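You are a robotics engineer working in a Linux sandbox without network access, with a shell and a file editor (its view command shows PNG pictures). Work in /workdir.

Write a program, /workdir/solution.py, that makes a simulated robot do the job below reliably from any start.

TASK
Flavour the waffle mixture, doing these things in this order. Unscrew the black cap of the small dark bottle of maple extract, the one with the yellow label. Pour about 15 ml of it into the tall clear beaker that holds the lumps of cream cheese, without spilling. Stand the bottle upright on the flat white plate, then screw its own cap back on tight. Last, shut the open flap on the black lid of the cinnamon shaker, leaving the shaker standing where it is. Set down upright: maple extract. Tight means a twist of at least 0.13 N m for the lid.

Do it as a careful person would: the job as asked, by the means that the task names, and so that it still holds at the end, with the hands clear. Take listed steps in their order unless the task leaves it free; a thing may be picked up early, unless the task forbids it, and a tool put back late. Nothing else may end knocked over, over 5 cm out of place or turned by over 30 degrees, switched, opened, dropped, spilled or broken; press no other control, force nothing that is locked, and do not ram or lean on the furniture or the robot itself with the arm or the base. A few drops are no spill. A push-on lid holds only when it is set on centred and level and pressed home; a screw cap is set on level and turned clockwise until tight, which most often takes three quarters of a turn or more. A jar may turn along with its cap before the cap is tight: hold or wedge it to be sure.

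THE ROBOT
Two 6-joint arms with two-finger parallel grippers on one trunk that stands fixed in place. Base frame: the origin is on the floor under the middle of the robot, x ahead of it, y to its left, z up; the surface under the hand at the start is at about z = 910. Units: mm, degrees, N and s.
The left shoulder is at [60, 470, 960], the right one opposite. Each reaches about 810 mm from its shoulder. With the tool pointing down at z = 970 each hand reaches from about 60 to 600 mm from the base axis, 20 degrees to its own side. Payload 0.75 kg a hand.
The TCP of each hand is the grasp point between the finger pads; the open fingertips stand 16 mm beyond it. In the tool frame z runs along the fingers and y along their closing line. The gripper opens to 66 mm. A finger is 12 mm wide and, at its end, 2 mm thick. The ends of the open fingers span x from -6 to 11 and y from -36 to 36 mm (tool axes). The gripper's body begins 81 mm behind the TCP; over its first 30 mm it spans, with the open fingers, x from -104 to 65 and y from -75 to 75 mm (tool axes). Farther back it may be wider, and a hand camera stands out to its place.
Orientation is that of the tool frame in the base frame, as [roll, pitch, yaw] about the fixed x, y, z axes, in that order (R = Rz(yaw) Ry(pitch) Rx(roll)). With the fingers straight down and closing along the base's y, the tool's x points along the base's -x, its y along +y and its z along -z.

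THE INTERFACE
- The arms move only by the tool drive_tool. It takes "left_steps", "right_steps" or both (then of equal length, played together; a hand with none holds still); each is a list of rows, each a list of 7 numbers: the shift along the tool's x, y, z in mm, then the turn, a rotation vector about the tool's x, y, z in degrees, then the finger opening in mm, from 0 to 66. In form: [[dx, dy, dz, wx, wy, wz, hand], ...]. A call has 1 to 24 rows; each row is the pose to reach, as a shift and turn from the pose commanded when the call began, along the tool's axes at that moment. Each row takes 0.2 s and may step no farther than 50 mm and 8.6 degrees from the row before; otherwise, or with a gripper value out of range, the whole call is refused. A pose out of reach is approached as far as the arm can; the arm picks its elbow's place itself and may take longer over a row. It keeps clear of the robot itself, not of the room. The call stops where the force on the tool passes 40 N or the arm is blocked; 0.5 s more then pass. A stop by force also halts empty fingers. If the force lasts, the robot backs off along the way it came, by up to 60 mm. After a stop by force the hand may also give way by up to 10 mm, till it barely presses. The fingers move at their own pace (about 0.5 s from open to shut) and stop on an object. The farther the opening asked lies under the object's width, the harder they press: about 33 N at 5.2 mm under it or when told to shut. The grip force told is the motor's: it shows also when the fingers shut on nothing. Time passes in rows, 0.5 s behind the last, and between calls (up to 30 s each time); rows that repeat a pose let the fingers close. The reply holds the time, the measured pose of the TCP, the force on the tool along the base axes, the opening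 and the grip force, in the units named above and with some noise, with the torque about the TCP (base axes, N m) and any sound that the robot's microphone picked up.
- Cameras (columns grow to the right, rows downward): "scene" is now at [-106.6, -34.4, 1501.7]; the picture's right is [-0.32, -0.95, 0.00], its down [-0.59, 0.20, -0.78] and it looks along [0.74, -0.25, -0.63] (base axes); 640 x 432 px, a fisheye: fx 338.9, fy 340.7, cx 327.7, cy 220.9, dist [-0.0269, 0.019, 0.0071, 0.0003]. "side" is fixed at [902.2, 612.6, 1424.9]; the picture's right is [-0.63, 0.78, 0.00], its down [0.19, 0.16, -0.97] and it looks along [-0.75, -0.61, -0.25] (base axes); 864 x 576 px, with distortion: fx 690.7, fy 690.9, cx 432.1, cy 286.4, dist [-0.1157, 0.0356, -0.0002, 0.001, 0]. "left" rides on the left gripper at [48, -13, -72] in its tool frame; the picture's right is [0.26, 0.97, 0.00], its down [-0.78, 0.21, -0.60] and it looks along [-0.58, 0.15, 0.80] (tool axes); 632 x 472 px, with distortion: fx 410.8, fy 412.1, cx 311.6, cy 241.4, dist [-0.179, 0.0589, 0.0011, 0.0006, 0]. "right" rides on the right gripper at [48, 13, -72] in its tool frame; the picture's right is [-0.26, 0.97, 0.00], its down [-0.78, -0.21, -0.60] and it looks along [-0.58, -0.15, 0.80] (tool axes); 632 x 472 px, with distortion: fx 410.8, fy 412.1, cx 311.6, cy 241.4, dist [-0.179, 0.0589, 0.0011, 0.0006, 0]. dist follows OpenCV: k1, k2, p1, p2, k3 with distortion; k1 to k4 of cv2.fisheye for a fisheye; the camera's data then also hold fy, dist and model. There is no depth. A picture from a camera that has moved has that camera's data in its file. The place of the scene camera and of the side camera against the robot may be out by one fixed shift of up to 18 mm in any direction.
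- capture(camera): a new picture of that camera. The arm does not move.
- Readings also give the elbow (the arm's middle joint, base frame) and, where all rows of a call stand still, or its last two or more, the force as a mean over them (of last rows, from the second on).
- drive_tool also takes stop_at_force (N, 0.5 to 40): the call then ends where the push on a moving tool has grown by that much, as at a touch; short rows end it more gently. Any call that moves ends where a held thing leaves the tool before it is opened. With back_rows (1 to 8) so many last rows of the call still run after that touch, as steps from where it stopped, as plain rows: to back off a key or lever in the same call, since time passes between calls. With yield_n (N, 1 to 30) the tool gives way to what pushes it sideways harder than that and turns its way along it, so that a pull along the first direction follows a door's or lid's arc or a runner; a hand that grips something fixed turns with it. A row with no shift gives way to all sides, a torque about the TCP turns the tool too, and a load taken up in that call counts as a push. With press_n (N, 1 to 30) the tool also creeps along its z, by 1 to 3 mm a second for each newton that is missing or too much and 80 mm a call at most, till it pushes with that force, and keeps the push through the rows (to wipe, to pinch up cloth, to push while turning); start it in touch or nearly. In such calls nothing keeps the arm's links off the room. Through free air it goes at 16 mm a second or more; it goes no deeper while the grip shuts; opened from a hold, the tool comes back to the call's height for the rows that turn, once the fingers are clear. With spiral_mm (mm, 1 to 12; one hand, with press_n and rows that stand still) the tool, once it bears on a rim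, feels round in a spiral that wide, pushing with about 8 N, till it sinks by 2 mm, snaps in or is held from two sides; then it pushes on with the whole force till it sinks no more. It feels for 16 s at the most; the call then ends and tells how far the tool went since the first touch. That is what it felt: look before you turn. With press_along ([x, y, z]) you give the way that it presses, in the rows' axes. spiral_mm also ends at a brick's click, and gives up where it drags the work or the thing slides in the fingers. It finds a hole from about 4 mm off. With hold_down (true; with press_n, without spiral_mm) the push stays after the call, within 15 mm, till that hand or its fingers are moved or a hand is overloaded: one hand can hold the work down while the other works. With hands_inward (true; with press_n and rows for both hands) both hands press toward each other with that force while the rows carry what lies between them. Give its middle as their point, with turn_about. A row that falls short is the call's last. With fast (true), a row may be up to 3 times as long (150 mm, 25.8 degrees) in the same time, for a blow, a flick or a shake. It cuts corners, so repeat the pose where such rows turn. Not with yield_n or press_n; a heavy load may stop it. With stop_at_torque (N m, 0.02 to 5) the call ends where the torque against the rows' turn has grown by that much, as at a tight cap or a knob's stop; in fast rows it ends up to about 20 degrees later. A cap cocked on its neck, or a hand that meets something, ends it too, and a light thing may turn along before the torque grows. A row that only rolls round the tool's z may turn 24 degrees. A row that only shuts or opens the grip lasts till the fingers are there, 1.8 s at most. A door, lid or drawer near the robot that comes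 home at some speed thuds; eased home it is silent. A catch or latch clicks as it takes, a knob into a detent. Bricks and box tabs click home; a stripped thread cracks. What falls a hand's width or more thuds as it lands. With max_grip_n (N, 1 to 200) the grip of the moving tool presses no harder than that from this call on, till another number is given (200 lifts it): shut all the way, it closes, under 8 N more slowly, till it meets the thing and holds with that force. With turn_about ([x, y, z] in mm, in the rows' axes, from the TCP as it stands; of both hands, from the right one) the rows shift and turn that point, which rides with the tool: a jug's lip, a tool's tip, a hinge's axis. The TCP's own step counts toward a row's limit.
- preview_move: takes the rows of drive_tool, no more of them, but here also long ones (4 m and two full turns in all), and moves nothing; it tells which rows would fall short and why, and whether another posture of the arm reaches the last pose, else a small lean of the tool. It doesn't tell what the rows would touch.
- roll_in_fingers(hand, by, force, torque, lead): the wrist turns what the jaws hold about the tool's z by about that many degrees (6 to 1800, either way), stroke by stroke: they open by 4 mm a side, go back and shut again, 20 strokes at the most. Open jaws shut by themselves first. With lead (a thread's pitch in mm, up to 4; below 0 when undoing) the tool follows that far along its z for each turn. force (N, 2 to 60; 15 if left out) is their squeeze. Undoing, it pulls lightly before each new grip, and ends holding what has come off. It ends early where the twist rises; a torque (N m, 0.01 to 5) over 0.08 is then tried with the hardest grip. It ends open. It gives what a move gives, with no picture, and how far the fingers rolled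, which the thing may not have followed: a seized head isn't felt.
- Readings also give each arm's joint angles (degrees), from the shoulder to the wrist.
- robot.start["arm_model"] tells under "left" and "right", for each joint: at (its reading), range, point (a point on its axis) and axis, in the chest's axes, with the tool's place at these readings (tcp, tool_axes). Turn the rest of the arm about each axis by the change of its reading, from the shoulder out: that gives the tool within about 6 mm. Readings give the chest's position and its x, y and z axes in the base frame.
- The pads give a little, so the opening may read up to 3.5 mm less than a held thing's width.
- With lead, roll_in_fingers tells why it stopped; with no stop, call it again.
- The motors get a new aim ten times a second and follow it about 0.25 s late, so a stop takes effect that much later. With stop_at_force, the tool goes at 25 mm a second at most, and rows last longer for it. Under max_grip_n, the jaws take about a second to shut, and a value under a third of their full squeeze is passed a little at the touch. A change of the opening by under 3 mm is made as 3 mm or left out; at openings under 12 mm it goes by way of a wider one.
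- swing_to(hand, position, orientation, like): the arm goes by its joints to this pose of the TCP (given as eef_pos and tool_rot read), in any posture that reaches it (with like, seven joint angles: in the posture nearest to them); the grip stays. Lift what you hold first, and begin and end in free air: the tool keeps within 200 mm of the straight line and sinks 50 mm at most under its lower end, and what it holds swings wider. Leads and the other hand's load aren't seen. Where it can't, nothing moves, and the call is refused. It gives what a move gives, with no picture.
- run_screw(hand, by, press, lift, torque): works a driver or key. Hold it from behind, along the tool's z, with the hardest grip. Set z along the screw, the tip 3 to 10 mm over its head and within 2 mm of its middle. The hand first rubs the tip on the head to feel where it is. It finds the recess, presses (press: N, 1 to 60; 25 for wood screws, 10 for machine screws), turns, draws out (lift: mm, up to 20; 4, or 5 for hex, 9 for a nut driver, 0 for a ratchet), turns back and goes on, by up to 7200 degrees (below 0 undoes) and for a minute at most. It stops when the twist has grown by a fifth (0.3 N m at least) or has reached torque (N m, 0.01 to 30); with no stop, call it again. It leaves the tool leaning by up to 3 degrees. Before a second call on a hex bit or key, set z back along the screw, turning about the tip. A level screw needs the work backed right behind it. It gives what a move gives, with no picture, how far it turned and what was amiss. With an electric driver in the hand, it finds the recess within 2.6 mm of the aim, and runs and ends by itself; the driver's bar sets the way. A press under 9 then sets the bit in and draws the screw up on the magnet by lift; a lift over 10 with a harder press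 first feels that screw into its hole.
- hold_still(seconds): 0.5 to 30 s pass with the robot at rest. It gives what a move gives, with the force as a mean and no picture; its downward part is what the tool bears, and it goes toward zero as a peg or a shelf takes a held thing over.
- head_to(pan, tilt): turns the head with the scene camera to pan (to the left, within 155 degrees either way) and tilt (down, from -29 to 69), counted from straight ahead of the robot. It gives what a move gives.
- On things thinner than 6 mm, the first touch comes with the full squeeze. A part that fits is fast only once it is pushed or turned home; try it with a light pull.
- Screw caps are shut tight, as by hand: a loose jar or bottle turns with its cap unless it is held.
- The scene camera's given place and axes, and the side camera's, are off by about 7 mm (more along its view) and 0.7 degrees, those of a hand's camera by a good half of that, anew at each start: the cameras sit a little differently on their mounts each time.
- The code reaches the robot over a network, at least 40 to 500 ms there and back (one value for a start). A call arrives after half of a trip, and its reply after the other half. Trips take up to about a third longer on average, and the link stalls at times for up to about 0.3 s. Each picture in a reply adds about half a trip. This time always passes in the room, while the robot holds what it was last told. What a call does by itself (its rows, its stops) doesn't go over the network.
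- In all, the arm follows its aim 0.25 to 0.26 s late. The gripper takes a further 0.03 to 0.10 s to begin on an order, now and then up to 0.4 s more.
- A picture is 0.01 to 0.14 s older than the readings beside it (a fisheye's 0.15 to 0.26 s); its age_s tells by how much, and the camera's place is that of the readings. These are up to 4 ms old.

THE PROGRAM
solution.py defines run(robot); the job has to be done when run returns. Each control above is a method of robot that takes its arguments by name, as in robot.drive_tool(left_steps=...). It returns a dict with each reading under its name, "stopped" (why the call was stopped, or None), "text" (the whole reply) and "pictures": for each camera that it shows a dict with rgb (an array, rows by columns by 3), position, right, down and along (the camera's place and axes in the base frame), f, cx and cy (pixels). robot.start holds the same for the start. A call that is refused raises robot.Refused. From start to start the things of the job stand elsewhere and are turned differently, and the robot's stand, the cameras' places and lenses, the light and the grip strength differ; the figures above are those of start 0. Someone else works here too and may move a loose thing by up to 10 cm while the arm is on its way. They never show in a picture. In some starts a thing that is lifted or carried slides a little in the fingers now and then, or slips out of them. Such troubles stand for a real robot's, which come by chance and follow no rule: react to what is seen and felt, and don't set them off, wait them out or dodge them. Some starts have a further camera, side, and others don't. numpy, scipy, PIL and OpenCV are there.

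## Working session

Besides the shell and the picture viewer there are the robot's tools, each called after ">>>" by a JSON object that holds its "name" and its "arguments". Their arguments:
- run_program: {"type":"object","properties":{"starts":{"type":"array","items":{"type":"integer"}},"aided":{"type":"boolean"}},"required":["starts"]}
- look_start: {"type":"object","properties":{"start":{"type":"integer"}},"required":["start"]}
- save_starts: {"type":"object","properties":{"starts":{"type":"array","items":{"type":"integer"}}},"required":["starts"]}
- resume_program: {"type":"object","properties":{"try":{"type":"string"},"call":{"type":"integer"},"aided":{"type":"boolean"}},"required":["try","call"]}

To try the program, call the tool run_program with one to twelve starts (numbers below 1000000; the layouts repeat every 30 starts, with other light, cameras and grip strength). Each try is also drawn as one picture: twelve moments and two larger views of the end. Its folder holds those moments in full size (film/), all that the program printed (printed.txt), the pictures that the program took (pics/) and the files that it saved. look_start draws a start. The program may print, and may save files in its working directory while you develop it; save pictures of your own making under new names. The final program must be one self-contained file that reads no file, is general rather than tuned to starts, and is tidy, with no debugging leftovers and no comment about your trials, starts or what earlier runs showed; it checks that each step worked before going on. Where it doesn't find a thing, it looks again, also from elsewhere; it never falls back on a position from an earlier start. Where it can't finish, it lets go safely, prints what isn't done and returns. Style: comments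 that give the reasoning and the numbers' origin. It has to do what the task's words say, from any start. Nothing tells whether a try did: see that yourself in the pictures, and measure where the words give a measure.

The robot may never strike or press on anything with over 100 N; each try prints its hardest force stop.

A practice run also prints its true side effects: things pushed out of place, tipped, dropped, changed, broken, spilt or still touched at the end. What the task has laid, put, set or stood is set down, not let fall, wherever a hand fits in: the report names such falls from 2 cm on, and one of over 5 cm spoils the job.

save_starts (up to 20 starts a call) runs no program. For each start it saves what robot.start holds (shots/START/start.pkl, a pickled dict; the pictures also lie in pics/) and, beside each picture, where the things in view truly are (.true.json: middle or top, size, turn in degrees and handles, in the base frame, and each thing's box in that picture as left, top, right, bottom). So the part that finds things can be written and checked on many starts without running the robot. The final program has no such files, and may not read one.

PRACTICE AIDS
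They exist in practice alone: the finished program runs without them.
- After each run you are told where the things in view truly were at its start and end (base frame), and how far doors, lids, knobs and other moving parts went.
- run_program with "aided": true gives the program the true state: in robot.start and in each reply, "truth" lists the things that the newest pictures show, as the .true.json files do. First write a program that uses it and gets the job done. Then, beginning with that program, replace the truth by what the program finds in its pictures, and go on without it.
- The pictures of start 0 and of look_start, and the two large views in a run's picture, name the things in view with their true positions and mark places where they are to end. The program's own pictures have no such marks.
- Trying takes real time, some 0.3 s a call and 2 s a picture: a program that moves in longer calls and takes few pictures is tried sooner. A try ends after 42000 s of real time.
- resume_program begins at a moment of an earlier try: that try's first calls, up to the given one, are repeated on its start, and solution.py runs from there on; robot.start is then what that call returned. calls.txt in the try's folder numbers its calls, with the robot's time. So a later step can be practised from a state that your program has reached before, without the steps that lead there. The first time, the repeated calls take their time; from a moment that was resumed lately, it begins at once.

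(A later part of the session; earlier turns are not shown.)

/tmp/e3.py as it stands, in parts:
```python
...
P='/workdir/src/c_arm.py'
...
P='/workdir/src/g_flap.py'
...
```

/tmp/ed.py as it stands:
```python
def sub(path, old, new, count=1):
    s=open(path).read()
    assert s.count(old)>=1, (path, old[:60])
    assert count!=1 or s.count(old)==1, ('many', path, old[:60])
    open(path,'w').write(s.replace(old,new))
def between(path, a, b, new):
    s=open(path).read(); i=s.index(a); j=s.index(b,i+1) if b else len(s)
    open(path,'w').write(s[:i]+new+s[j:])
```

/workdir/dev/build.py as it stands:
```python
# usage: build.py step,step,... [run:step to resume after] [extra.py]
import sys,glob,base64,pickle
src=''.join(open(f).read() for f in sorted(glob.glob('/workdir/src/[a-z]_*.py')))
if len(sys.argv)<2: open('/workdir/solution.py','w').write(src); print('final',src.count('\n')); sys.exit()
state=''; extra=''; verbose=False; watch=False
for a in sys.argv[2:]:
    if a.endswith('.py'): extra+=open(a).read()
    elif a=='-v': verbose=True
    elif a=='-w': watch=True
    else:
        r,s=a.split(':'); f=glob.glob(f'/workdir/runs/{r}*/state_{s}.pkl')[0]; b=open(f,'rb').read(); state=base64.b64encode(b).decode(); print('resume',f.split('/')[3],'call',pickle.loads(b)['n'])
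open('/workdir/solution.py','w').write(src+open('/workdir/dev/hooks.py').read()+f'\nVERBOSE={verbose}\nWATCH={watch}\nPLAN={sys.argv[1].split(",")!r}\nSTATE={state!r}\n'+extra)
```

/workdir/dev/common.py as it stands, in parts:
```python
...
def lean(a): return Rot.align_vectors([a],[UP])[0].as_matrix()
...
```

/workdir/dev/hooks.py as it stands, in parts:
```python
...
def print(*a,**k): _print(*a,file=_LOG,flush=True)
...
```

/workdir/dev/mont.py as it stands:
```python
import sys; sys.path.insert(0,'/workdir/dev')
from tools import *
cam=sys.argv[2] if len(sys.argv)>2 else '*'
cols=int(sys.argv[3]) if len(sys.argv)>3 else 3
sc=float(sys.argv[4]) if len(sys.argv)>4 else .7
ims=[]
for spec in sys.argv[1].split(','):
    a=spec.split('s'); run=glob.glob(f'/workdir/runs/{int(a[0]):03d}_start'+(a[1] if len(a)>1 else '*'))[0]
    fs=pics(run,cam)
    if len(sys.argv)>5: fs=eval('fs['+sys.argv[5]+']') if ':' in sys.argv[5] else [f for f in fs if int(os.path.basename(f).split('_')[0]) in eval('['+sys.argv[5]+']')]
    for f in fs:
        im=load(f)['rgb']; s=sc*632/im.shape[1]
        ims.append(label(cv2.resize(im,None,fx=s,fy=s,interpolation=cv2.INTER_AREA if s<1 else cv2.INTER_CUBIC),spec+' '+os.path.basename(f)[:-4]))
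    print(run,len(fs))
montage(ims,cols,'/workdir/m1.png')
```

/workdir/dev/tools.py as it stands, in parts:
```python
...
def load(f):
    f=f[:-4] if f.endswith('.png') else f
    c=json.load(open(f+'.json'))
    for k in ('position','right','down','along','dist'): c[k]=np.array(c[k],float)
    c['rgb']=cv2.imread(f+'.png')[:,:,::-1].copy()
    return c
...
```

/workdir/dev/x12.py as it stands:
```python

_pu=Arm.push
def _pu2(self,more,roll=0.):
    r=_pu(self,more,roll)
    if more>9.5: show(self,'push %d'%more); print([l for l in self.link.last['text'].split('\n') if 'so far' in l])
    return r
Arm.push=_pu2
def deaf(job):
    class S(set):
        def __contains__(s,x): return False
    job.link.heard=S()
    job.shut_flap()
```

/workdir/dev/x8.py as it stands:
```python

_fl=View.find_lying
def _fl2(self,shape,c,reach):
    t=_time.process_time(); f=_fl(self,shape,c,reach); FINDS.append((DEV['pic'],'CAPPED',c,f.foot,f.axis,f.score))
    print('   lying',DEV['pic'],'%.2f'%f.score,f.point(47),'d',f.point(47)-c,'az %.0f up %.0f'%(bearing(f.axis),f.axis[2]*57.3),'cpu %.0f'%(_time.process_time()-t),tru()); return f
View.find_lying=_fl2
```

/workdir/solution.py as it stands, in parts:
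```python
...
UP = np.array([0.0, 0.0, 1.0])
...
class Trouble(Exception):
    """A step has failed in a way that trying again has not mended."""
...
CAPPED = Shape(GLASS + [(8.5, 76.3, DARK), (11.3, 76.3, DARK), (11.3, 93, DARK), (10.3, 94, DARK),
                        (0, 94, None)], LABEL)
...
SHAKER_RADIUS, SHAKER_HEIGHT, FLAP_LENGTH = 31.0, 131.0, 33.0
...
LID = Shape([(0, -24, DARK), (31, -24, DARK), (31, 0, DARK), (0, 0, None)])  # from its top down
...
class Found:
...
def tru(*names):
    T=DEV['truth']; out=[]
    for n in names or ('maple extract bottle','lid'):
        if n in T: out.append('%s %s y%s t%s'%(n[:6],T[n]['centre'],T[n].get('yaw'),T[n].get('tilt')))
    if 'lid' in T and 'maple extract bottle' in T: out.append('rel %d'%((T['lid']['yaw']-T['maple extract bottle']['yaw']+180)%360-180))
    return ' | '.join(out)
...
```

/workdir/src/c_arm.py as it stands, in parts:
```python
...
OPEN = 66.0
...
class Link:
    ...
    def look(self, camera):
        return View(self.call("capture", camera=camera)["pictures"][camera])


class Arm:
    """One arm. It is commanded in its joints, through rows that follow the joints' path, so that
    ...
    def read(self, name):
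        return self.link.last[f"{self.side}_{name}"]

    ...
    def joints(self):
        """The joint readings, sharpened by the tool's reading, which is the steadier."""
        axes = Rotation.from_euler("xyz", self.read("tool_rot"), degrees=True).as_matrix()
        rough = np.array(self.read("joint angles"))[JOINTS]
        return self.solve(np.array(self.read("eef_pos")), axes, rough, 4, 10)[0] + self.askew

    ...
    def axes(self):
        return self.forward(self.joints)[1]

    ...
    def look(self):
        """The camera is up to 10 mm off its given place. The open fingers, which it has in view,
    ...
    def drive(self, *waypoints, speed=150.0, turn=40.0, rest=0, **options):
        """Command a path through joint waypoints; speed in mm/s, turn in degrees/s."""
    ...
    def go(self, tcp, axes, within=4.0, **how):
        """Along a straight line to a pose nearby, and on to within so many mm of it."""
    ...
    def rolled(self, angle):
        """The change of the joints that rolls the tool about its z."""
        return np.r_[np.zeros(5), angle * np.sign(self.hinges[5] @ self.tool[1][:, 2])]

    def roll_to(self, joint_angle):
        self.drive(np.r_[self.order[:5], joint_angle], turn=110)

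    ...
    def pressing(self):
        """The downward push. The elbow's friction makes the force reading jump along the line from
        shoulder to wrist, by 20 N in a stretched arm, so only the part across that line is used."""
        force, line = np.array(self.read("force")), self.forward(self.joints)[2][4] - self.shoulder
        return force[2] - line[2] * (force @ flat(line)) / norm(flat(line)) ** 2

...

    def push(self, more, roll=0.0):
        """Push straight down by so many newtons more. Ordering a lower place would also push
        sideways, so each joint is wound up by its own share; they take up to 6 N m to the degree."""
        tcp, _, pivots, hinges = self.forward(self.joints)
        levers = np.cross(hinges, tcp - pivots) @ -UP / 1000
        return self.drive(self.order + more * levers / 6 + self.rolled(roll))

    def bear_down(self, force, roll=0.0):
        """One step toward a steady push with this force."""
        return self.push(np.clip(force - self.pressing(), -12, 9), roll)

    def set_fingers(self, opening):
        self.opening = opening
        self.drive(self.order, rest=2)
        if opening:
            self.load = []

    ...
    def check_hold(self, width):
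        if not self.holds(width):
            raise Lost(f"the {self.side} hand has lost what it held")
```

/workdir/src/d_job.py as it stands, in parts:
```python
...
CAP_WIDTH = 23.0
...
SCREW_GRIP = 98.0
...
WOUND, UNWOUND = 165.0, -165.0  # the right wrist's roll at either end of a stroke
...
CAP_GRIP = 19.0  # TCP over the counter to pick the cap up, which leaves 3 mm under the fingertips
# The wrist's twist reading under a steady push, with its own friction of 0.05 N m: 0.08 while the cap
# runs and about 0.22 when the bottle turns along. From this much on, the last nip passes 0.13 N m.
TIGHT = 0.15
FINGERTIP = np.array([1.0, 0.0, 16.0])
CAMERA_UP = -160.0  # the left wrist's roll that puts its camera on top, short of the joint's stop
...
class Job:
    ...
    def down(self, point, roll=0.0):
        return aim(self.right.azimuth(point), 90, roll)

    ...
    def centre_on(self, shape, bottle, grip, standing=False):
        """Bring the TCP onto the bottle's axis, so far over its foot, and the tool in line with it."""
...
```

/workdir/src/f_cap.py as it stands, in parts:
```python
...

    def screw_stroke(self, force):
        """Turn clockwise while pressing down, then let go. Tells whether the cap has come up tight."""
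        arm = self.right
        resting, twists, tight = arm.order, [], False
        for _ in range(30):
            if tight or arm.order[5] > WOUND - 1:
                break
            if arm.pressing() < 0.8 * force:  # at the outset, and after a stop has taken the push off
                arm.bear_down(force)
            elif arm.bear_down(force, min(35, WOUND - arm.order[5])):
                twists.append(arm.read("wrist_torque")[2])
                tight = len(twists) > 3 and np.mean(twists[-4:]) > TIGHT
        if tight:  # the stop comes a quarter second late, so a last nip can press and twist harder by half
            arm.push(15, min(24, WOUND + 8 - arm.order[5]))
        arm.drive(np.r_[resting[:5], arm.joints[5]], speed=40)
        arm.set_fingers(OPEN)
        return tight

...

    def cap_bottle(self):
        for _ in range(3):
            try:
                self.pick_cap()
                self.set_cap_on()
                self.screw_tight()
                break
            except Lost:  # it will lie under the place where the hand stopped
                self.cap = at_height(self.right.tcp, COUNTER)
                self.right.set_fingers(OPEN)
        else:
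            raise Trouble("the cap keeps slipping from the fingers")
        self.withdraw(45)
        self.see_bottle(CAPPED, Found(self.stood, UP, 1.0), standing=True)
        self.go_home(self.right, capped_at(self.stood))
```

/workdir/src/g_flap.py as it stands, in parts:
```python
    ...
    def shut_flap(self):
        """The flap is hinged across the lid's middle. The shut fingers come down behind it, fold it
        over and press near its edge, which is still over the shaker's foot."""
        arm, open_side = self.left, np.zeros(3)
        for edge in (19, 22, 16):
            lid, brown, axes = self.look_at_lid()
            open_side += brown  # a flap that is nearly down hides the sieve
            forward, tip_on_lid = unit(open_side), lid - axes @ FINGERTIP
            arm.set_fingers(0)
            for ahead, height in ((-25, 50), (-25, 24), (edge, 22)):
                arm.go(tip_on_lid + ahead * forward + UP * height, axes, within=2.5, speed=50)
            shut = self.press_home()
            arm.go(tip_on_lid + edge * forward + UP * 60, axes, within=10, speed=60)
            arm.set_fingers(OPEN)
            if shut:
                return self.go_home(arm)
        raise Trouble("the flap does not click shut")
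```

```bash
cd /workdir; python3 - <<'EOF'
import re
t=open('/workdir/runs/073_start24/log.txt').read()
t=re.sub(r'      P (\S+)\n   bear (\d+) (\S+) F (\[.*?\]) T (\S+) \[.*?\] q6 (\S+) lean.*',r'b\2 P\1 F\4 T\5 q\6',t)
t=re.sub(r'STOP (\d+) .*',r'STOP',t)
print('\n'.join(l[:170] for l in t.split('\n') if 'CAPPED' not in l and 'fingers 66' not in l))
EOF
```

```text
   fingers 0 247 right [ 538.1 -252.8 1016.4] q [  24.7   36.7   43.4   -0.7   99.2 -165.5] lead [-0.1 -0.9  1.5  0.4 -0.9  0.1] gap 21.4 F [-24.5, -10.4, -2.7] T -0.03
b248 P7.6 F[16.9, 6.0, 16.3] T0.09 q-131
b249 P10.9 F[19.9, 9.1, 21.6] T0.04 q-131
b250 P11.2 F[-1.5, -2.1, 10.1] T-0.02 q-96
b251 P10.0 F[3.1, 0.9, 11.6] T0.03 q-61
b252 P11.9 F[-6.2, -2.7, 8.6] T0.0 q-26
b253 P12.0 F[1.7, 0.4, 12.8] T0.08 q9
b254 P9.6 F[-9.6, -2.4, 4.9] T0.06 q44
b255 P10.8 F[-19.9, -7.1, 0.6] T0.01 q79
b256 P11.7 F[22.1, 10.9, 23.6] T0.12 q114
b257 P10.6 F[4.2, 2.3, 12.9] T0.15 q149
b258 P13.2 F[-18.1, -8.1, 3.6] T0.1 q164
== stroke 12.0 False maple  [527.0, -238.0, 962.0] y-101.0 t0 | lid [527.0, -238.0, 1002.0] y-21.0 t0 | rel 80 side p [552.0, -226.0, 920.0] y43.0 t0 | rel 80
   fingers 0 269 right [ 533.8 -253.2 1017.6] q [  24.5   35.5   45.3    0.2   98.6 -164.4] lead [-0.2 -1.9 -0.1  0.2  0.3  0.2] gap 21.9 F [-0.8, 0.4, -0.1] T -0.05
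b270 P2.4 F[-4.0, -1.3, 0.3] T0.02 q-164
b271 P5.1 F[8.2, 4.2, 9.7] T0.01 q-164
b272 P9.6 F[-15.6, -7.5, 1.0] T-0.11 q-164
b273 P16.8 F[12.3, 5.3, 23.4] T-0.01 q-164
b274 P21.7 F[2.0, 0.2, 22.6] T-0.04 q-164
   STOP
b275 P1.6 F[6.9, 2.9, 5.3] T-0.03 q-134
b276 P6.2 F[6.8, 3.7, 10.0] T-0.01 q-134
b277 P13.3 F[1.5, 1.6, 14.3] T-0.08 q-134
b278 P18.5 F[8.9, 4.6, 23.4] T-0.07 q-134
b279 P21.4 F[0.2, 0.6, 21.6] T-0.1 q-134
   STOP
b280 P0.9 F[4.7, 1.0, 3.2] T0.0 q-116
b281 P6.4 F[5.3, 2.7, 9.3] T-0.02 q-117
b282 P12.9 F[2.5, 1.2, 14.3] T-0.06 q-117
b283 P20.2 F[13.2, 5.4, 27.3] T-0.03 q-117
b284 P21.6 F[-3.3, -0.4, 20.0] T0.16 q-83
b285 P20.5 F[-11.6, -3.3, 14.6] T0.09 q-48
b286 P23.4 F[11.2, 4.7, 29.4] T0.23 q-13
   STOP
b287 P1.8 F[4.5, 3.7, 4.6] T-0.04 q2
b288 P7.5 F[-13.6, -5.5, 0.2] T0.02 q2
b289 P13.4 F[19.7, 8.4, 24.0] T0.0 q2
b290 P16.7 F[-10.9, -4.1, 10.9] T-0.09 q2
b291 P21.8 F[11.1, 5.6, 27.9] T-0.01 q2
   STOP
b292 P1.0 F[12.3, 4.4, 7.5] T-0.04 q18
b293 P5.5 F[-1.3, -0.8, 4.7] T-0.08 q18
b294 P11.8 F[-6.6, -2.8, 8.2] T-0.05 q17
b295 P19.7 F[7.2, 1.7, 23.3] T-0.08 q17
b296 P20.6 F[8.4, 3.8, 25.2] T0.11 q51
b297 P21.2 F[17.3, 8.8, 30.8] T0.22 q86
   before nip maple  [521.0, -237.0, 962.0] y19.0 t0 | lid [521.0, -237.0, 1002.0] y89.0 t1 | rel 70
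   STOP
   push 15 299 right [ 528.  -251.5 1016.7] q [ 24.9  34.8  46.7   0.4  98.6 104.1] lead [0. 0. 0. 0. 0. 0.] gap 21.9 F [3.9, 2.1, 3.3] T -0.03
['stops so far: 5, the hardest at 40 N']
      P 1.1
== stroke 23.5 True maple  [526.0, -238.0, 962.0] y6.0 t0 | lid [526.0, -238.0, 1002.0] y72.0 t0 | rel 66 side p [552.0, -226.0, 920.0] y42.0 t0 | rel 66
   fingers 0 314 right [ 534.2 -252.7 1014.4] q [  24.6   36.9   43.5    0.1  100.1 -164.4] lead [-0.2  0.5  0.3  0.1 -0.4  0.3] gap 21.8 F [-24.6, -10.3, -3.3] T -0.03
b315 P11.6 F[6.5, 3.6, 15.2] T0.02 q-164
b316 P17.4 F[17.3, 8.6, 26.8] T-0.05 q-164
b317 P20.6 F[16.0, 8.3, 29.3] T-0.03 q-164
b318 P23.4 F[3.7, 1.6, 25.4] T0.13 q-130
b319 P22.3 F[-21.4, -8.9, 11.1] T0.06 q-95
   STOP
b320 P0.3 F[-4.8, -1.8, -2.2] T-0.06 q-69
b321 P10.0 F[-18.3, -8.5, 0.2] T-0.06 q-70
b322 P12.6 F[-3.7, -2.4, 10.5] T-0.06 q-70
b323 P17.9 F[-0.4, 0.5, 17.8] T-0.11 q-70
   STOP
b324 P1.5 F[-10.4, -3.9, -3.9] T-0.1 q-70
b325 P7.1 F[22.2, 9.9, 18.9] T0.07 q-70
b326 P11.8 F[0.3, -0.6, 11.8] T-0.04 q-70
b327 P16.9 F[7.7, 3.6, 21.0] T-0.07 q-70
   STOP
b328 P1.1 F[-8.7, -4.1, -3.6] T-0.04 q-70
b329 P5.8 F[-0.7, 0.6, 5.6] T-0.05 q-70
b330 P12.9 F[12.3, 5.4, 19.5] T-0.02 q-70
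b331 P15.6 F[-12.9, -5.6, 8.7] T-0.07 q-70
   STOP
b332 P0.5 F[-5.0, -1.2, -2.0] T-0.04 q-70
b333 P6.5 F[3.0, 1.1, 8.1] T0.01 q-70
b334 P12.5 F[-19.2, -8.7, 2.2] T-0.08 q-70
b335 P17.5 F[18.4, 8.3, 27.4] T0.0 q-70
b336 P22.6 F[18.4, 8.7, 32.6] T-0.04 q-70
b337 P21.6 F[12.7, 5.6, 28.4] T0.2 q-36
   STOP
b338 P2.1 F[-7.4, -2.9, -1.8] T-0.12 q-1
b339 P6.8 F[21.0, 9.8, 18.1] T0.12 q-1
b340 P10.1 F[-6.2, -2.0, 6.9] T-0.06 q-1
b341 P18.0 F[11.2, 6.2, 24.2] T-0.05 q-1
b342 P21.6 F[4.2, 2.4, 24.0] T-0.01 q-1
b343 P22.3 F[5.0, 2.7, 25.1] T0.15 q33
   STOP
b344 P2.0 F[14.7, 7.4, 10.1] T-0.06 q66
== stroke 23.3 False maple  [526.0, -238.0, 962.0] y136.0 t0 | lid [526.0, -238.0, 1002.0] y-158.0 t0 | rel 66 side p [552.0, -226.0, 920.0] y42.0 t0 | rel 66
   fingers 0 354 right [ 534.3 -252.7 1015.5] q [  24.7   37.3   42.5   -0.2  101.  -164.2] lead [-0.  -0.3  1.6  0.2 -1.1  0.4] gap 21.8 F [-25.1, -11.3, -4.0] T 0.01
b355 P12.1 F[19.5, 9.1, 22.6] T0.07 q-164
b356 P15.6 F[20.3, 8.7, 26.4] T-0.05 q-164
b357 P20.1 F[8.4, 3.8, 24.6] T-0.02 q-164
   STOP
b358 P1.3 F[-9.9, -4.3, -4.0] T-0.07 q-130
b359 P7.7 F[21.5, 10.0, 19.3] T0.08 q-130
b360 P12.7 F[22.6, 8.3, 24.4] T-0.05 q-130
b361 P16.4 F[-15.8, -6.6, 8.0] T-0.05 q-130
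b362 P21.9 F[11.5, 5.1, 28.1] T0.0 q-130
b363 P25.8 F[9.2, 4.8, 30.9] T0.18 q-96
b364 P23.9 F[17.2, 10.5, 33.7] T0.2 q-61
b365 P21.0 F[0.8, 3.2, 22.0] T0.11 q-26
   STOP
b366 P1.4 F[12.6, 5.8, 8.2] T0.0 q4
b367 P9.4 F[-16.0, -7.2, 0.8] T-0.09 q4
b368 P11.7 F[11.3, 5.5, 17.8] T-0.05 q4
b369 P16.3 F[12.8, 6.7, 23.4] T-0.09 q4
b370 P22.5 F[8.6, 4.2, 27.2] T-0.02 q4
b371 P22.6 F[-20.8, -8.5, 11.6] T0.1 q38
b372 P25.3 F[13.8, 8.7, 33.2] T0.23 q73
   before nip maple  [520.0, -231.0, 962.0] y-99.0 t0 | lid [520.0, -231.0, 1002.0] y-33.0 t0 | rel 66
   STOP
   push 15 374 right [ 526.8 -245.2 1014.9] q [ 25.4  36.2  44.6   0.7 100.2  76.2] lead [0. 0. 0. 0. 0. 0.] gap 21.8 F [9.5, 4.5, 6.1] T -0.01
['stops so far: 14, the hardest at 40 N']
      P 1.0
== stroke 23.1 True maple  [524.0, -237.0, 962.0] y-102.0 t0 | lid [524.0, -237.0, 1002.0] y-36.0 t0 | rel 66 side p [552.0, -227.0, 920.0] y42.0 t0 | rel 66
   fingers 0 388 right [ 531.2 -251.5 1015.6] q [  24.9   35.    46.6   -0.2   97.9 -164.3] lead [ 0.   1.  -0.1  0.   0.2  0.4] gap 21.8 F [4.9, 2.4, 8.2] T 0.02
b389 P11.2 F[-4.9, -2.5, 8.5] T0.01 q-164
b390 P19.5 F[14.2, 6.5, 27.2] T0.04 q-164
b391 P20.6 F[11.9, 3.6, 26.7] T0.15 q-130
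b392 P22.6 F[-9.2, -4.8, 17.5] T0.18 q-95
b393 P23.8 F[11.2, 4.2, 29.7] T0.24 q-61
   STOP
b394 P1.5 F[-7.9, -2.8, -2.6] T-0.1 q-60
b395 P6.8 F[13.6, 5.6, 14.1] T0.06 q-60
b396 P12.9 F[9.0, 3.5, 17.7] T-0.04 q-60
b397 P20.2 F[9.1, 4.8, 25.3] T-0.06 q-60
b398 P22.1 F[-13.4, -6.6, 14.7] T0.13 q-26
   before nip maple  [524.0, -238.0, 962.0] y120.0 t0 | lid [524.0, -238.0, 1002.0] y-174.0 t0 | rel 66
   push 15 400 right [ 528.7 -252.7 1014.9] q [25.  34.7 47.2 -0.4 98.2 -2.8] lead [-0.1  4.2  1.7  0.   0.   1.6] gap 21.8 F [-2.9, -1.6, 29.6] T 0.16
['stops so far: 15, the hardest at 40 N']
      P 31.2
== stroke 23.7 True maple  [524.0, -238.0, 962.0] y96.0 t0 | lid [524.0, -238.0, 1002.0] y163.0 t0 | rel 67 side p [552.0, -227.0, 920.0] y42.0 t0 | rel 67
== screw_tight call 403 t 472.3 real 227 maple  [524.0, -238.0, 962.0] y96.0 t0 | lid [524.0, -238.0, 1002.0] y163.0 t0 | rel 67
== finish call 406 t 477.8 real 4 maple  [524.0, -238.0, 962.0] y96.0 t0 | lid [524.0, -238.0, 1002.0] y163.0 t0 | rel 67
   find (409, 'left') LID 0.99 [ 583.   278.8 1043.9] d [-0.5 25.4  2.9] lean [0.3 0.1]
   find (411, 'left') LID 0.97 [ 581.2  277.1 1042.6] d [-1.8 -1.7 -1.3] lean [-0.9 -0.1]
   lid [ 581.2  277.1 1042.6] forward 175 size 0.42 pitch 45 [('cinnamon shaker flap', [579.0, 280.0, 1055.0]), ('cinnamon shaker cap', [580.0, 280.0, 1029.0])]
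   fingers 0 412 left [ 575.   283.2 1100.9] q [ 20.    9.4  81.1  -0.2  44.9 160.6] lead [-0.3 -1.9  0.   0.1 -0.3 -0.2] gap 0.0 F [13.3, -6.1, 2.1] T 0.06
   lower 434 True [ 551.   282.7 1075.4] by [ -1.9  -0.8 -14.8] 
b435 P4.5 F[7.4, -2.8, 9.5] T0.01 q162
b436 P9.5 F[12.5, -2.8, 17.4] T-0.01 q162
b437 P13.8 F[8.3, -1.4, 19.0] T-0.02 q163
b438 P21.9 F[13.2, -4.1, 30.5] T-0.04 q162
   STOP
    > 439 heard: click
   push 12 439 left [ 547.7  282.5 1059.9] q [ 21.3   4.4  96.6  -1.4  32.1 162. ] lead [0. 0. 0. 0. 0. 0.] gap 0.0 F [3.2, 0.0, 3.2] T 0.01
['stops so far: 16, the hardest at 40 N']
      P 1.3
== shut_flap call 442 t 518.5 real 41 maple  [524.0, -238.0, 962.0] y96.0 t0 | lid [524.0, -238.0, 1002.0] y163.0 t0 | rel 67
```

```bash
cd /workdir; python3 - <<'EOF'
import pickle,numpy as np,glob,re
np.set_printoptions(precision=1,suppress=True,linewidth=200)
C,F=pickle.load(open('/workdir/runs/073_start24/log.pkl','rb'))
for n,name,r in C:
    if 411<=n<=441: print(n,name[:5],'%.1f'%r['clock'],np.array(r['left_eef_pos'])-[581.2,277.1,1042.6],r['left_tool_rot'],r['left_force'])
for f in sorted(glob.glob('/workdir/runs/0[67]*/log.txt')):
    m=re.findall(r'lid (\[.*?\]) forward (\S+) size \S+ pitch (\d+)',open(f).read())
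    if m and m[0][2]!='55': print(f[-24:],m)
EOF
python3 dev/mont.py 73s24 left 2 1; grep -n "FINGER\b" src/b_vision.py | head -2
```

```text
412 drive 487.4 [-6.2  6.1 58.3] [-161.7, -41.3, -46.4] [13.3, -6.1, 2.1]
413 drive 488.6 [13.5  3.5 60.6] [-160.8, -41.8, -47.7] [-18.8, 5.6, -9.9]
414 drive 490.0 [16.5  1.7 38.6] [-160.1, -42.6, -47.9] [15.4, -3.8, 17.8]
415 drive 490.8 [15.1  2.2 38.5] [-161.1, -42.7, -47.1] [13.8, -5.0, 16.3]
416 drive 491.6 [12.5  2.  37.9] [-161.5, -42.6, -46.7] [11.8, -2.4, 17.8]
417 drive 492.4 [14.2  2.  38.4] [-160.2, -43.2, -47.7] [13.8, -2.5, 21.0]
418 drive 493.1 [13.5  2.  38.6] [-159.4, -43.4, -48.4] [12.3, -5.3, 22.9]
419 drive 493.9 [13.9  1.9 38.7] [-159.1, -43.7, -48.8] [12.3, -4.6, 25.6]
420 drive 495.7 [-35.1   8.   19.8] [-162.2, -39.8, -46.8] [16.6, -4.3, 3.5]
421 drive 496.5 [-30.2   5.6  32.8] [-161.3, -41.5, -47.3] [-0.9, -0.4, -7.9]
422 drive 497.3 [-28.8   4.9  35. ] [-160.9, -42.1, -47.5] [5.6, -2.2, -1.8]
423 drive 498.1 [-27.6   4.5  36.6] [-160.7, -42.7, -47.6] [14.6, -6.3, 4.8]
424 drive 498.9 [-27.7   4.4  34.6] [-160.7, -42.7, -47.7] [14.7, -6.7, 5.6]
425 drive 499.6 [-28.3   4.6  32.1] [-160.7, -42.7, -47.7] [15.0, -6.3, 5.7]
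426 drive 500.4 [-28.4   4.4  29.4] [-160.6, -42.8, -47.8] [14.2, -5.5, 5.6]
427 drive 501.2 [-29.5   5.1  25.1] [-160.7, -42.7, -47.7] [15.2, -4.7, 4.8]
428 drive 502.0 [-29.1   5.   24.6] [-160.6, -42.9, -47.8] [13.1, -4.9, 5.8]
429 drive 502.8 [-29.8   5.   21. ] [-160.6, -42.9, -47.8] [15.3, -5.0, 6.0]
430 drive 503.6 [-30.    4.7  19.3] [-160.5, -43.0, -47.7] [14.4, -4.5, 5.2]
431 drive 504.3 [-29.7   4.4  18.1] [-160.3, -43.3, -47.8] [16.0, -4.1, 6.9]
432 drive 505.1 [-29.6   4.3  17.7] [-160.1, -43.6, -48.0] [15.1, -5.3, 7.5]
433 drive 505.9 [-30.3   4.8  17.8] [-160.0, -43.8, -48.1] [15.3, -5.3, 8.9]
434 drive 506.7 [-32.1   4.8  18. ] [-160.3, -43.4, -47.9] [-3.8, 1.2, -4.6]
435 drive 507.5 [-32.2   5.   17.9] [-160.3, -43.3, -47.9] [7.4, -2.8, 9.5]
436 drive 508.2 [-32.    5.8  17.4] [-160.1, -43.3, -47.9] [12.5, -2.8, 17.4]
437 drive 509.0 [-32.9   5.4  17.1] [-160.1, -43.1, -47.9] [8.3, -1.4, 19.0]
438 drive 509.8 [-33.5   4.7  16.4] [-160.4, -43.1, -47.9] [13.2, -4.1, 30.5]
439 drive 510.8 [-33.5   5.4  17.3] [-160.2, -43.3, -48.0] [3.2, 0.0, 3.2]
440 drive 512.4 [-29.4   4.7  74.7] [-160.7, -42.0, -48.2] [-14.4, 4.7, -8.6]
441 drive 514.0 [-28.9   5.5  75.3] [-160.7, -41.7, -48.3] [-15.6, 5.8, -9.2]
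uns/063_start105/log.txt [('[ 480.9   77.3 1037. ]', '-174', '45'), ('[ 483.9   78.2 1038.5]', '-178', '45'), ('[ 484.1   77.7 1038.4]', '-179', '45')]
uns/067_start151/log.txt [('[ 482.    86.  1033.5]', '177', '45')]
runs/073_start24/log.txt [('[ 581.2  277.1 1042.6]', '175', '45')]
/workdir/runs/073_start24 2
162:FINGER = [((-1.5, 0.2, 14), (-14.9, 3.8, -24), (-1, 0, 0)), ((1, 0, 16), (7, 0, 16), (0, 0, 1)),
219:        for side, line in itertools.product((-1, 1), FINGER):
```

View /workdir/m1.png

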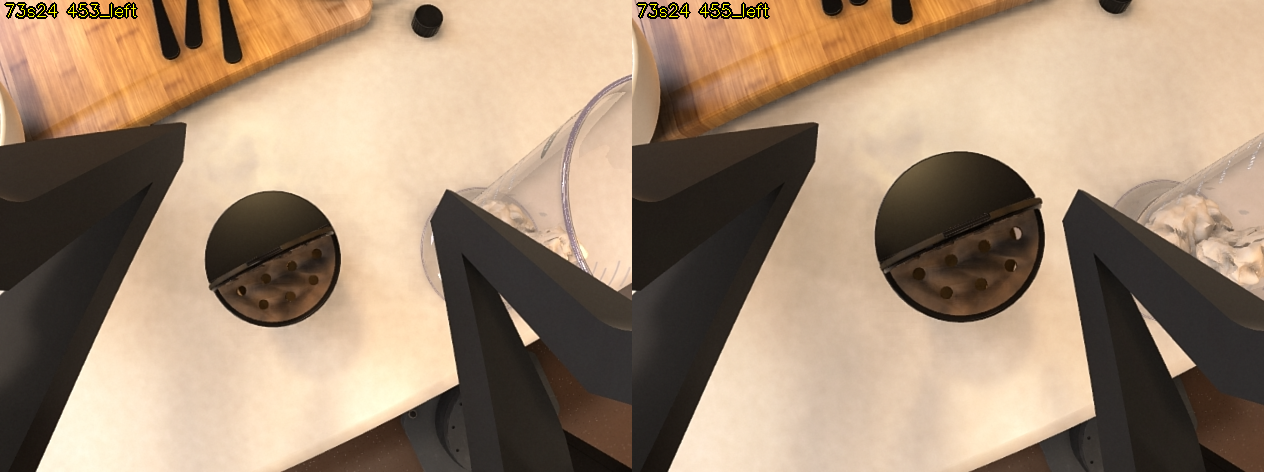

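```bash
cd /workdir; cat > /tmp/e1.py <<'EOF'
exec(open('/tmp/ed.py').read())
A,D,F,G='/workdir/src/c_arm.py','/workdir/src/d_job.py','/workdir/src/f_cap.py','/workdir/src/g_flap.py'
sub(A,'def push(self, more, roll=0.0):','def push(self, more, roll=0.0, **how):')
sub(A,'self.order + more * levers / 6 + self.rolled(roll))','self.order + more * levers / 6 + self.rolled(roll), **how)')
between(D,"# The wrist's twist reading under",'FINGERTIP = np.array','''TIGHT, WRIST_FRICTION = 0.13, 0.05  # N m: the task's twist, and what the wrist reads as it rolls with no load
NIP = 42.0  # the robot's stop at 40 N comes a quarter second late, so for one row the hand can press this hard
''')
between(F,'    def screw_stroke(self, force):','    def cap_bottle(self):','''    def screw_stroke(self, force, prove):
        """Turn clockwise while pressing down, then let go. Once the cap is seated the bottle turns
        along, at a twist that grows with the push. To prove it tight, that twist has to be such,
        over 140 degrees, that the harder push of a last quick nip makes more than enough of it."""
        arm = self.right
        resting, twists, tight = arm.order, [], False
        for _ in range(36):
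            if arm.order[5] > WOUND - 1:
                break
            if arm.pressing() < 0.8 * force:  # at the outset, and after a stop has taken the push off
                arm.bear_down(force)
            elif arm.bear_down(force, min(35, WOUND - arm.order[5])):
                twists.append(arm.read("wrist_torque")[2] - WRIST_FRICTION)
                if tight := prove and len(twists) > 3 and np.mean(twists[-4:]) * NIP / force > 1.1 * TIGHT:
                    arm.push(NIP - force, min(24, WOUND + 8 - arm.order[5]), turn=125, fast=True)
                    break
        arm.drive(np.r_[resting[:5], arm.joints[5]], speed=40)
        arm.set_fingers(OPEN)
        return tight

    def screw_tight(self):
        """The left hand seldom reaches the plate, so the bottle is held by pressing it down. A light
        stroke runs the cap down its thread; then it has to prove tight in two fresh grips."""
        arm, proofs = self.right, 0
        for stroke in range(7):
            arm.roll_to(UNWOUND)
            self.stood = self.centre_on(CAPPED, Found(self.stood, UP, 1.0), SCREW_GRIP, standing=True).foot
            arm.set_fingers(0)
            arm.check_hold(CAP_WIDTH)  # the bare neck is 17 mm wide
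            # The stop goes by a reading with the friction in it, which grows as the elbow straightens.
            force = np.interp(arm.joints[2], (42, 70), (18, 27)) if stroke else 12
            proofs += self.screw_stroke(force, prove=stroke > 0)
            if proofs == 2:
                return
        raise Trouble("the cap does not tighten")

''')
sub(G,'''            for ahead, height in ((-25, 50), (-25, 24), (edge, 22)):''','''            # The fingers widen by 19 degrees, and their underside has to pass 9 mm over the flap's top.
            behind = FLAP_LENGTH + 9 - 25 * math.tan(math.asin(-axes[2, 2]) - math.radians(19))
            for ahead, height in ((-25, 50), (-25, behind), (edge, 22)):''')
EOF
python3 /tmp/e1.py; cat > dev/x14.py <<'EOF'

_ss=Job.screw_stroke
def _ss2(self,f,prove):
    r=_ss(self,f,prove); self.link.look('right'); print('== stroke %.1f'%f,r,tru(),tru('side plate')); return r
Job.screw_stroke=_ss2
_pu3=Arm.push
def _pu4(self,more,roll=0.,**k):
    if k: self.link.look('right'); print('   before nip',tru())
    r=_pu3(self,more,roll,**k); print('      P %.1f'%self.pressing()); return r
Arm.push=_pu4
EOF
sed -i 's/def _pu2(self,more,roll=0.):/def _pu2(self,more,roll=0.,**k):/; s/r=_pu(self,more,roll)/r=_pu(self,more,roll,**k)/' dev/x12.py
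cat > dev/strokes.py <<'EOF'
import re,sys,glob
for f in sorted(glob.glob('/workdir/runs/%03d_*/log.txt'%int(sys.argv[1]))):
    t=open(f).read(); out=[]
    for l in t.split('\n'):
        if m:=re.match(r'      P (\S+)',l): P=m[1]
        elif m:=re.match(r'   bear \d+ \S+ F .* T (\S+) \[.*q6 (\S+)',l):
            if 'left' not in out and len(sys.argv)>2: out.append('%s/%s'%(P.split('.')[0],m[1][1:]) if m[2]!=q else '.')
            q=m[2]
        elif 'STOP' in l: out.append('X')
        elif 'fingers 0' in l and 'right' in l: q=re.findall(r'(-?[\d.]+) *\] lead',l)[0]; q='%.0f'%float(q); el=l.split('q [')[1].split()[2]
        elif 'fingers 0' in l and "'left') LID" in t[:t.index(l)]: out.append('left')
        elif 'before nip' in l: out.append('nip@'+l.split()[-1])
        elif '== stroke' in l: out.append('[%s %s el%s rel %s]%s'%(*l.split()[2:4],el,l.split()[-1],'\n   ' if len(sys.argv)>2 else ''))
    print(f[-20:-8],' '.join(out),re.findall(r'hardest at (\d+)',t)[-1:])
EOF
python3 dev/build.py screw_tight,finish,shut_flap 072_start24:set_cap_on dev/x4.py dev/x8.py dev/x12.py dev/x14.py; python3 -m py_compile solution.py; awk 'length>120{print FILENAME": "FNR": "length}' src/*.py
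```

```text
resume 072_start24 call 229
```

>>> {"name": "resume_program", "arguments": {"try": "072_start24", "call": 229, "aided": true}}

```text
start 24: the program ran to its end; ended at 399 s after 94 calls; force stops 3, the hardest at 40 N; side effects: none; picture: runs/074_start24/film.png
truly, at the start (base frame, mm): maple extract bottle middle [479.0, -46.0, 955.0], turned -179.0 degrees; mixing beaker middle [529.0, 135.0, 1005.0], turned -67.0 degrees; side plate middle [552.0, -226.0, 920.0], turned 43.0 degrees; cinnamon shaker flap middle [579.0, 280.0, 1055.0], turned to 88.0 degrees (shut 0.0, open 110.0); cinnamon shaker cap middle [580.0, 280.0, 1029.0], turned -90.0 degrees; cinnamon shaker middle [580.0, 280.0, 972.0], turned -90.0 degrees; cream cheese slice middle [515.0, 130.0, 971.0]
truly, at the end (base frame, mm): maple extract bottle middle [531.0, -232.0, 962.0], turned -28.0 degrees; mixing beaker middle [529.0, 135.0, 1005.0], turned -67.0 degrees; side plate middle [552.0, -226.0, 920.0], turned 43.0 degrees; cinnamon shaker flap middle [568.0, 281.0, 1041.0], turned to -0.0 degrees (shut 0.0, open 110.0); cinnamon shaker cap middle [583.0, 280.0, 1029.0], turned -95.0 degrees; lid middle [531.0, -232.0, 1002.0], turned 36.0 degrees; cinnamon shaker middle [583.0, 280.0, 972.0], turned -95.0 degrees; cream cheese slice middle [515.0, 130.0, 971.0]
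truly, parts that move: cinnamon shaker flap turns from 0 (shut) to 110 (open) degrees: 88 at the start, -0 to 88.5 on the way, -0 at the end; blender button slides from 0 (shut) to 3 (open) mm: -0 at the start, -0 to -0 on the way, -0 at the end; left gadget drawer slides from 0 (shut) to 360 (open) mm: 0 at the start, 0 to 0 on the way, 0 at the end; cutlery drawer slides from 0 (shut) to 360 (open) mm: 0 at the start, 0 to 0 on the way, 0 at the end
```

```bash
cd /workdir; python3 dev/strokes.py 74 v; python3 - <<'EOF'
import pickle,numpy as np,glob,re
np.set_printoptions(precision=1,suppress=True,linewidth=200)
C,F=pickle.load(open('/workdir/runs/074_start24/log.pkl','rb'))
L=[f for f in F if f[1]=='LID'][-1]
for n,name,r in C:
    if n>L[0][0]: print(n,name[:5],'%.1f'%r['clock'],np.array(r['left_eef_pos'])-L[3],r['left_force'],r['stopped'] and 'X')
EOF
grep "lid \[.*forward" runs/074_start24/log.txt; grep -h "== stroke" runs/074_start24/log.txt
```

```text
/074_start24 . . . . 11/.06 13/.01 11/.03 13/0.01 10/.05 10/.07 11/.07 9/.11 9/.06 . 12/.09 [12.0 False el44.7 rel 80]
    . . . . 18/.15 16/.04 19/.17 16/.12 nip@74 X [18.6 True el43.8 rel 64]
    . . 16/.19 19/.2 16/.12 20/.2 nip@64 X [18.0 True el41.5 rel 64]
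    left X ['40']
300 drive 373.3 [-6.6  6.4 56.3] [18.7, -7.5, 6.5] None
301 drive 374.6 [12.9  2.2 61.1] [-18.7, 6.4, -8.3] None
302 drive 376.0 [15.8  3.  38.3] [5.0, -2.5, 8.6] None
303 drive 377.9 [-30.5   6.3  28.4] [17.3, -5.6, 5.3] None
304 drive 378.7 [-29.9   4.8  36. ] [-1.5, 0.9, -9.9] None
305 drive 379.5 [-29.5   5.5  33.7] [16.4, -7.6, 4.9] None
306 drive 380.2 [-29.8   5.9  31.2] [14.5, -6.2, 5.2] None
307 drive 381.0 [-30.    6.1  29.1] [15.0, -5.4, 4.9] None
308 drive 381.8 [-30.4   6.4  26. ] [14.8, -6.5, 5.1] None
309 drive 382.6 [-30.2   6.1  25. ] [13.9, -5.6, 5.7] None
310 drive 383.4 [-31.    6.3  21.4] [14.6, -5.7, 4.9] None
311 drive 384.1 [-31.    6.5  19.8] [12.7, -5.3, 6.0] None
312 drive 384.9 [-31.    6.6  18.6] [15.9, -6.8, 7.8] None
313 drive 385.7 [-30.9   6.6  18.3] [16.1, -6.1, 7.8] None
314 drive 386.5 [-30.9   6.1  17.8] [14.7, -6.6, 8.6] None
315 drive 387.3 [-32.6   7.5  17.9] [-1.1, -0.6, -2.5] None
316 drive 388.1 [-33.2   7.4  17.7] [3.2, -1.6, 4.9] None
317 drive 388.9 [-33.5   7.7  17.4] [12.4, -5.7, 16.8] None
318 drive 389.7 [-33.7   8.   16.9] [5.3, -0.8, 19.4] None
319 drive 390.4 [-33.7   8.1  16.6] [10.9, -4.4, 30.8] None
320 drive 391.4 [-34.2   7.3  17.6] [-2.8, -0.8, -0.6] X
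321 drive 393.2 [-29.8   6.7  75.8] [-13.6, 6.2, -8.8] None
322 drive 394.8 [-29.1   7.3  76.9] [-5.7, 3.0, -2.4] None
323 drive 399.2 [-283.3  194.1  120.5] [11.9, -1.5, 10.8] None
   lid [ 581.2  277.  1042.6] forward 174 size 0.42 pitch 45 [('cinnamon shaker flap', [579.0, 280.0, 1055.0]), ('cinnamon shaker cap', [580.0, 280.0, 1029.0])]
== stroke 12.0 False maple  [527.0, -239.0, 962.0] y-100.0 t0 | lid [527.0, -239.0, 1002.0] y-20.0 t0 | rel 80 side p [552.0, -226.0, 920.0] y43.0 t0 | rel 80
== stroke 18.6 True maple  [529.0, -236.0, 962.0] y126.0 t0 | lid [529.0, -236.0, 1002.0] y-170.0 t0 | rel 64 side p [552.0, -226.0, 920.0] y43.0 t0 | rel 64
== stroke 18.0 True maple  [531.0, -232.0, 962.0] y-28.0 t0 | lid [531.0, -232.0, 1002.0] y36.0 t0 | rel 64 side p [552.0, -226.0, 920.0] y43.0 t0 | rel 64
```

```bash
cd /workdir; python3 dev/build.py fetch_bottle,hand_to_left,unscrew,park_cap,pour,stand_on_plate,cap_bottle,shut_flap dev/x4.py dev/x8.py dev/x12.py dev/x14.py; python3 -m py_compile solution.py && echo ok; cp -r src src_bak_1400
```

```text
ok
```

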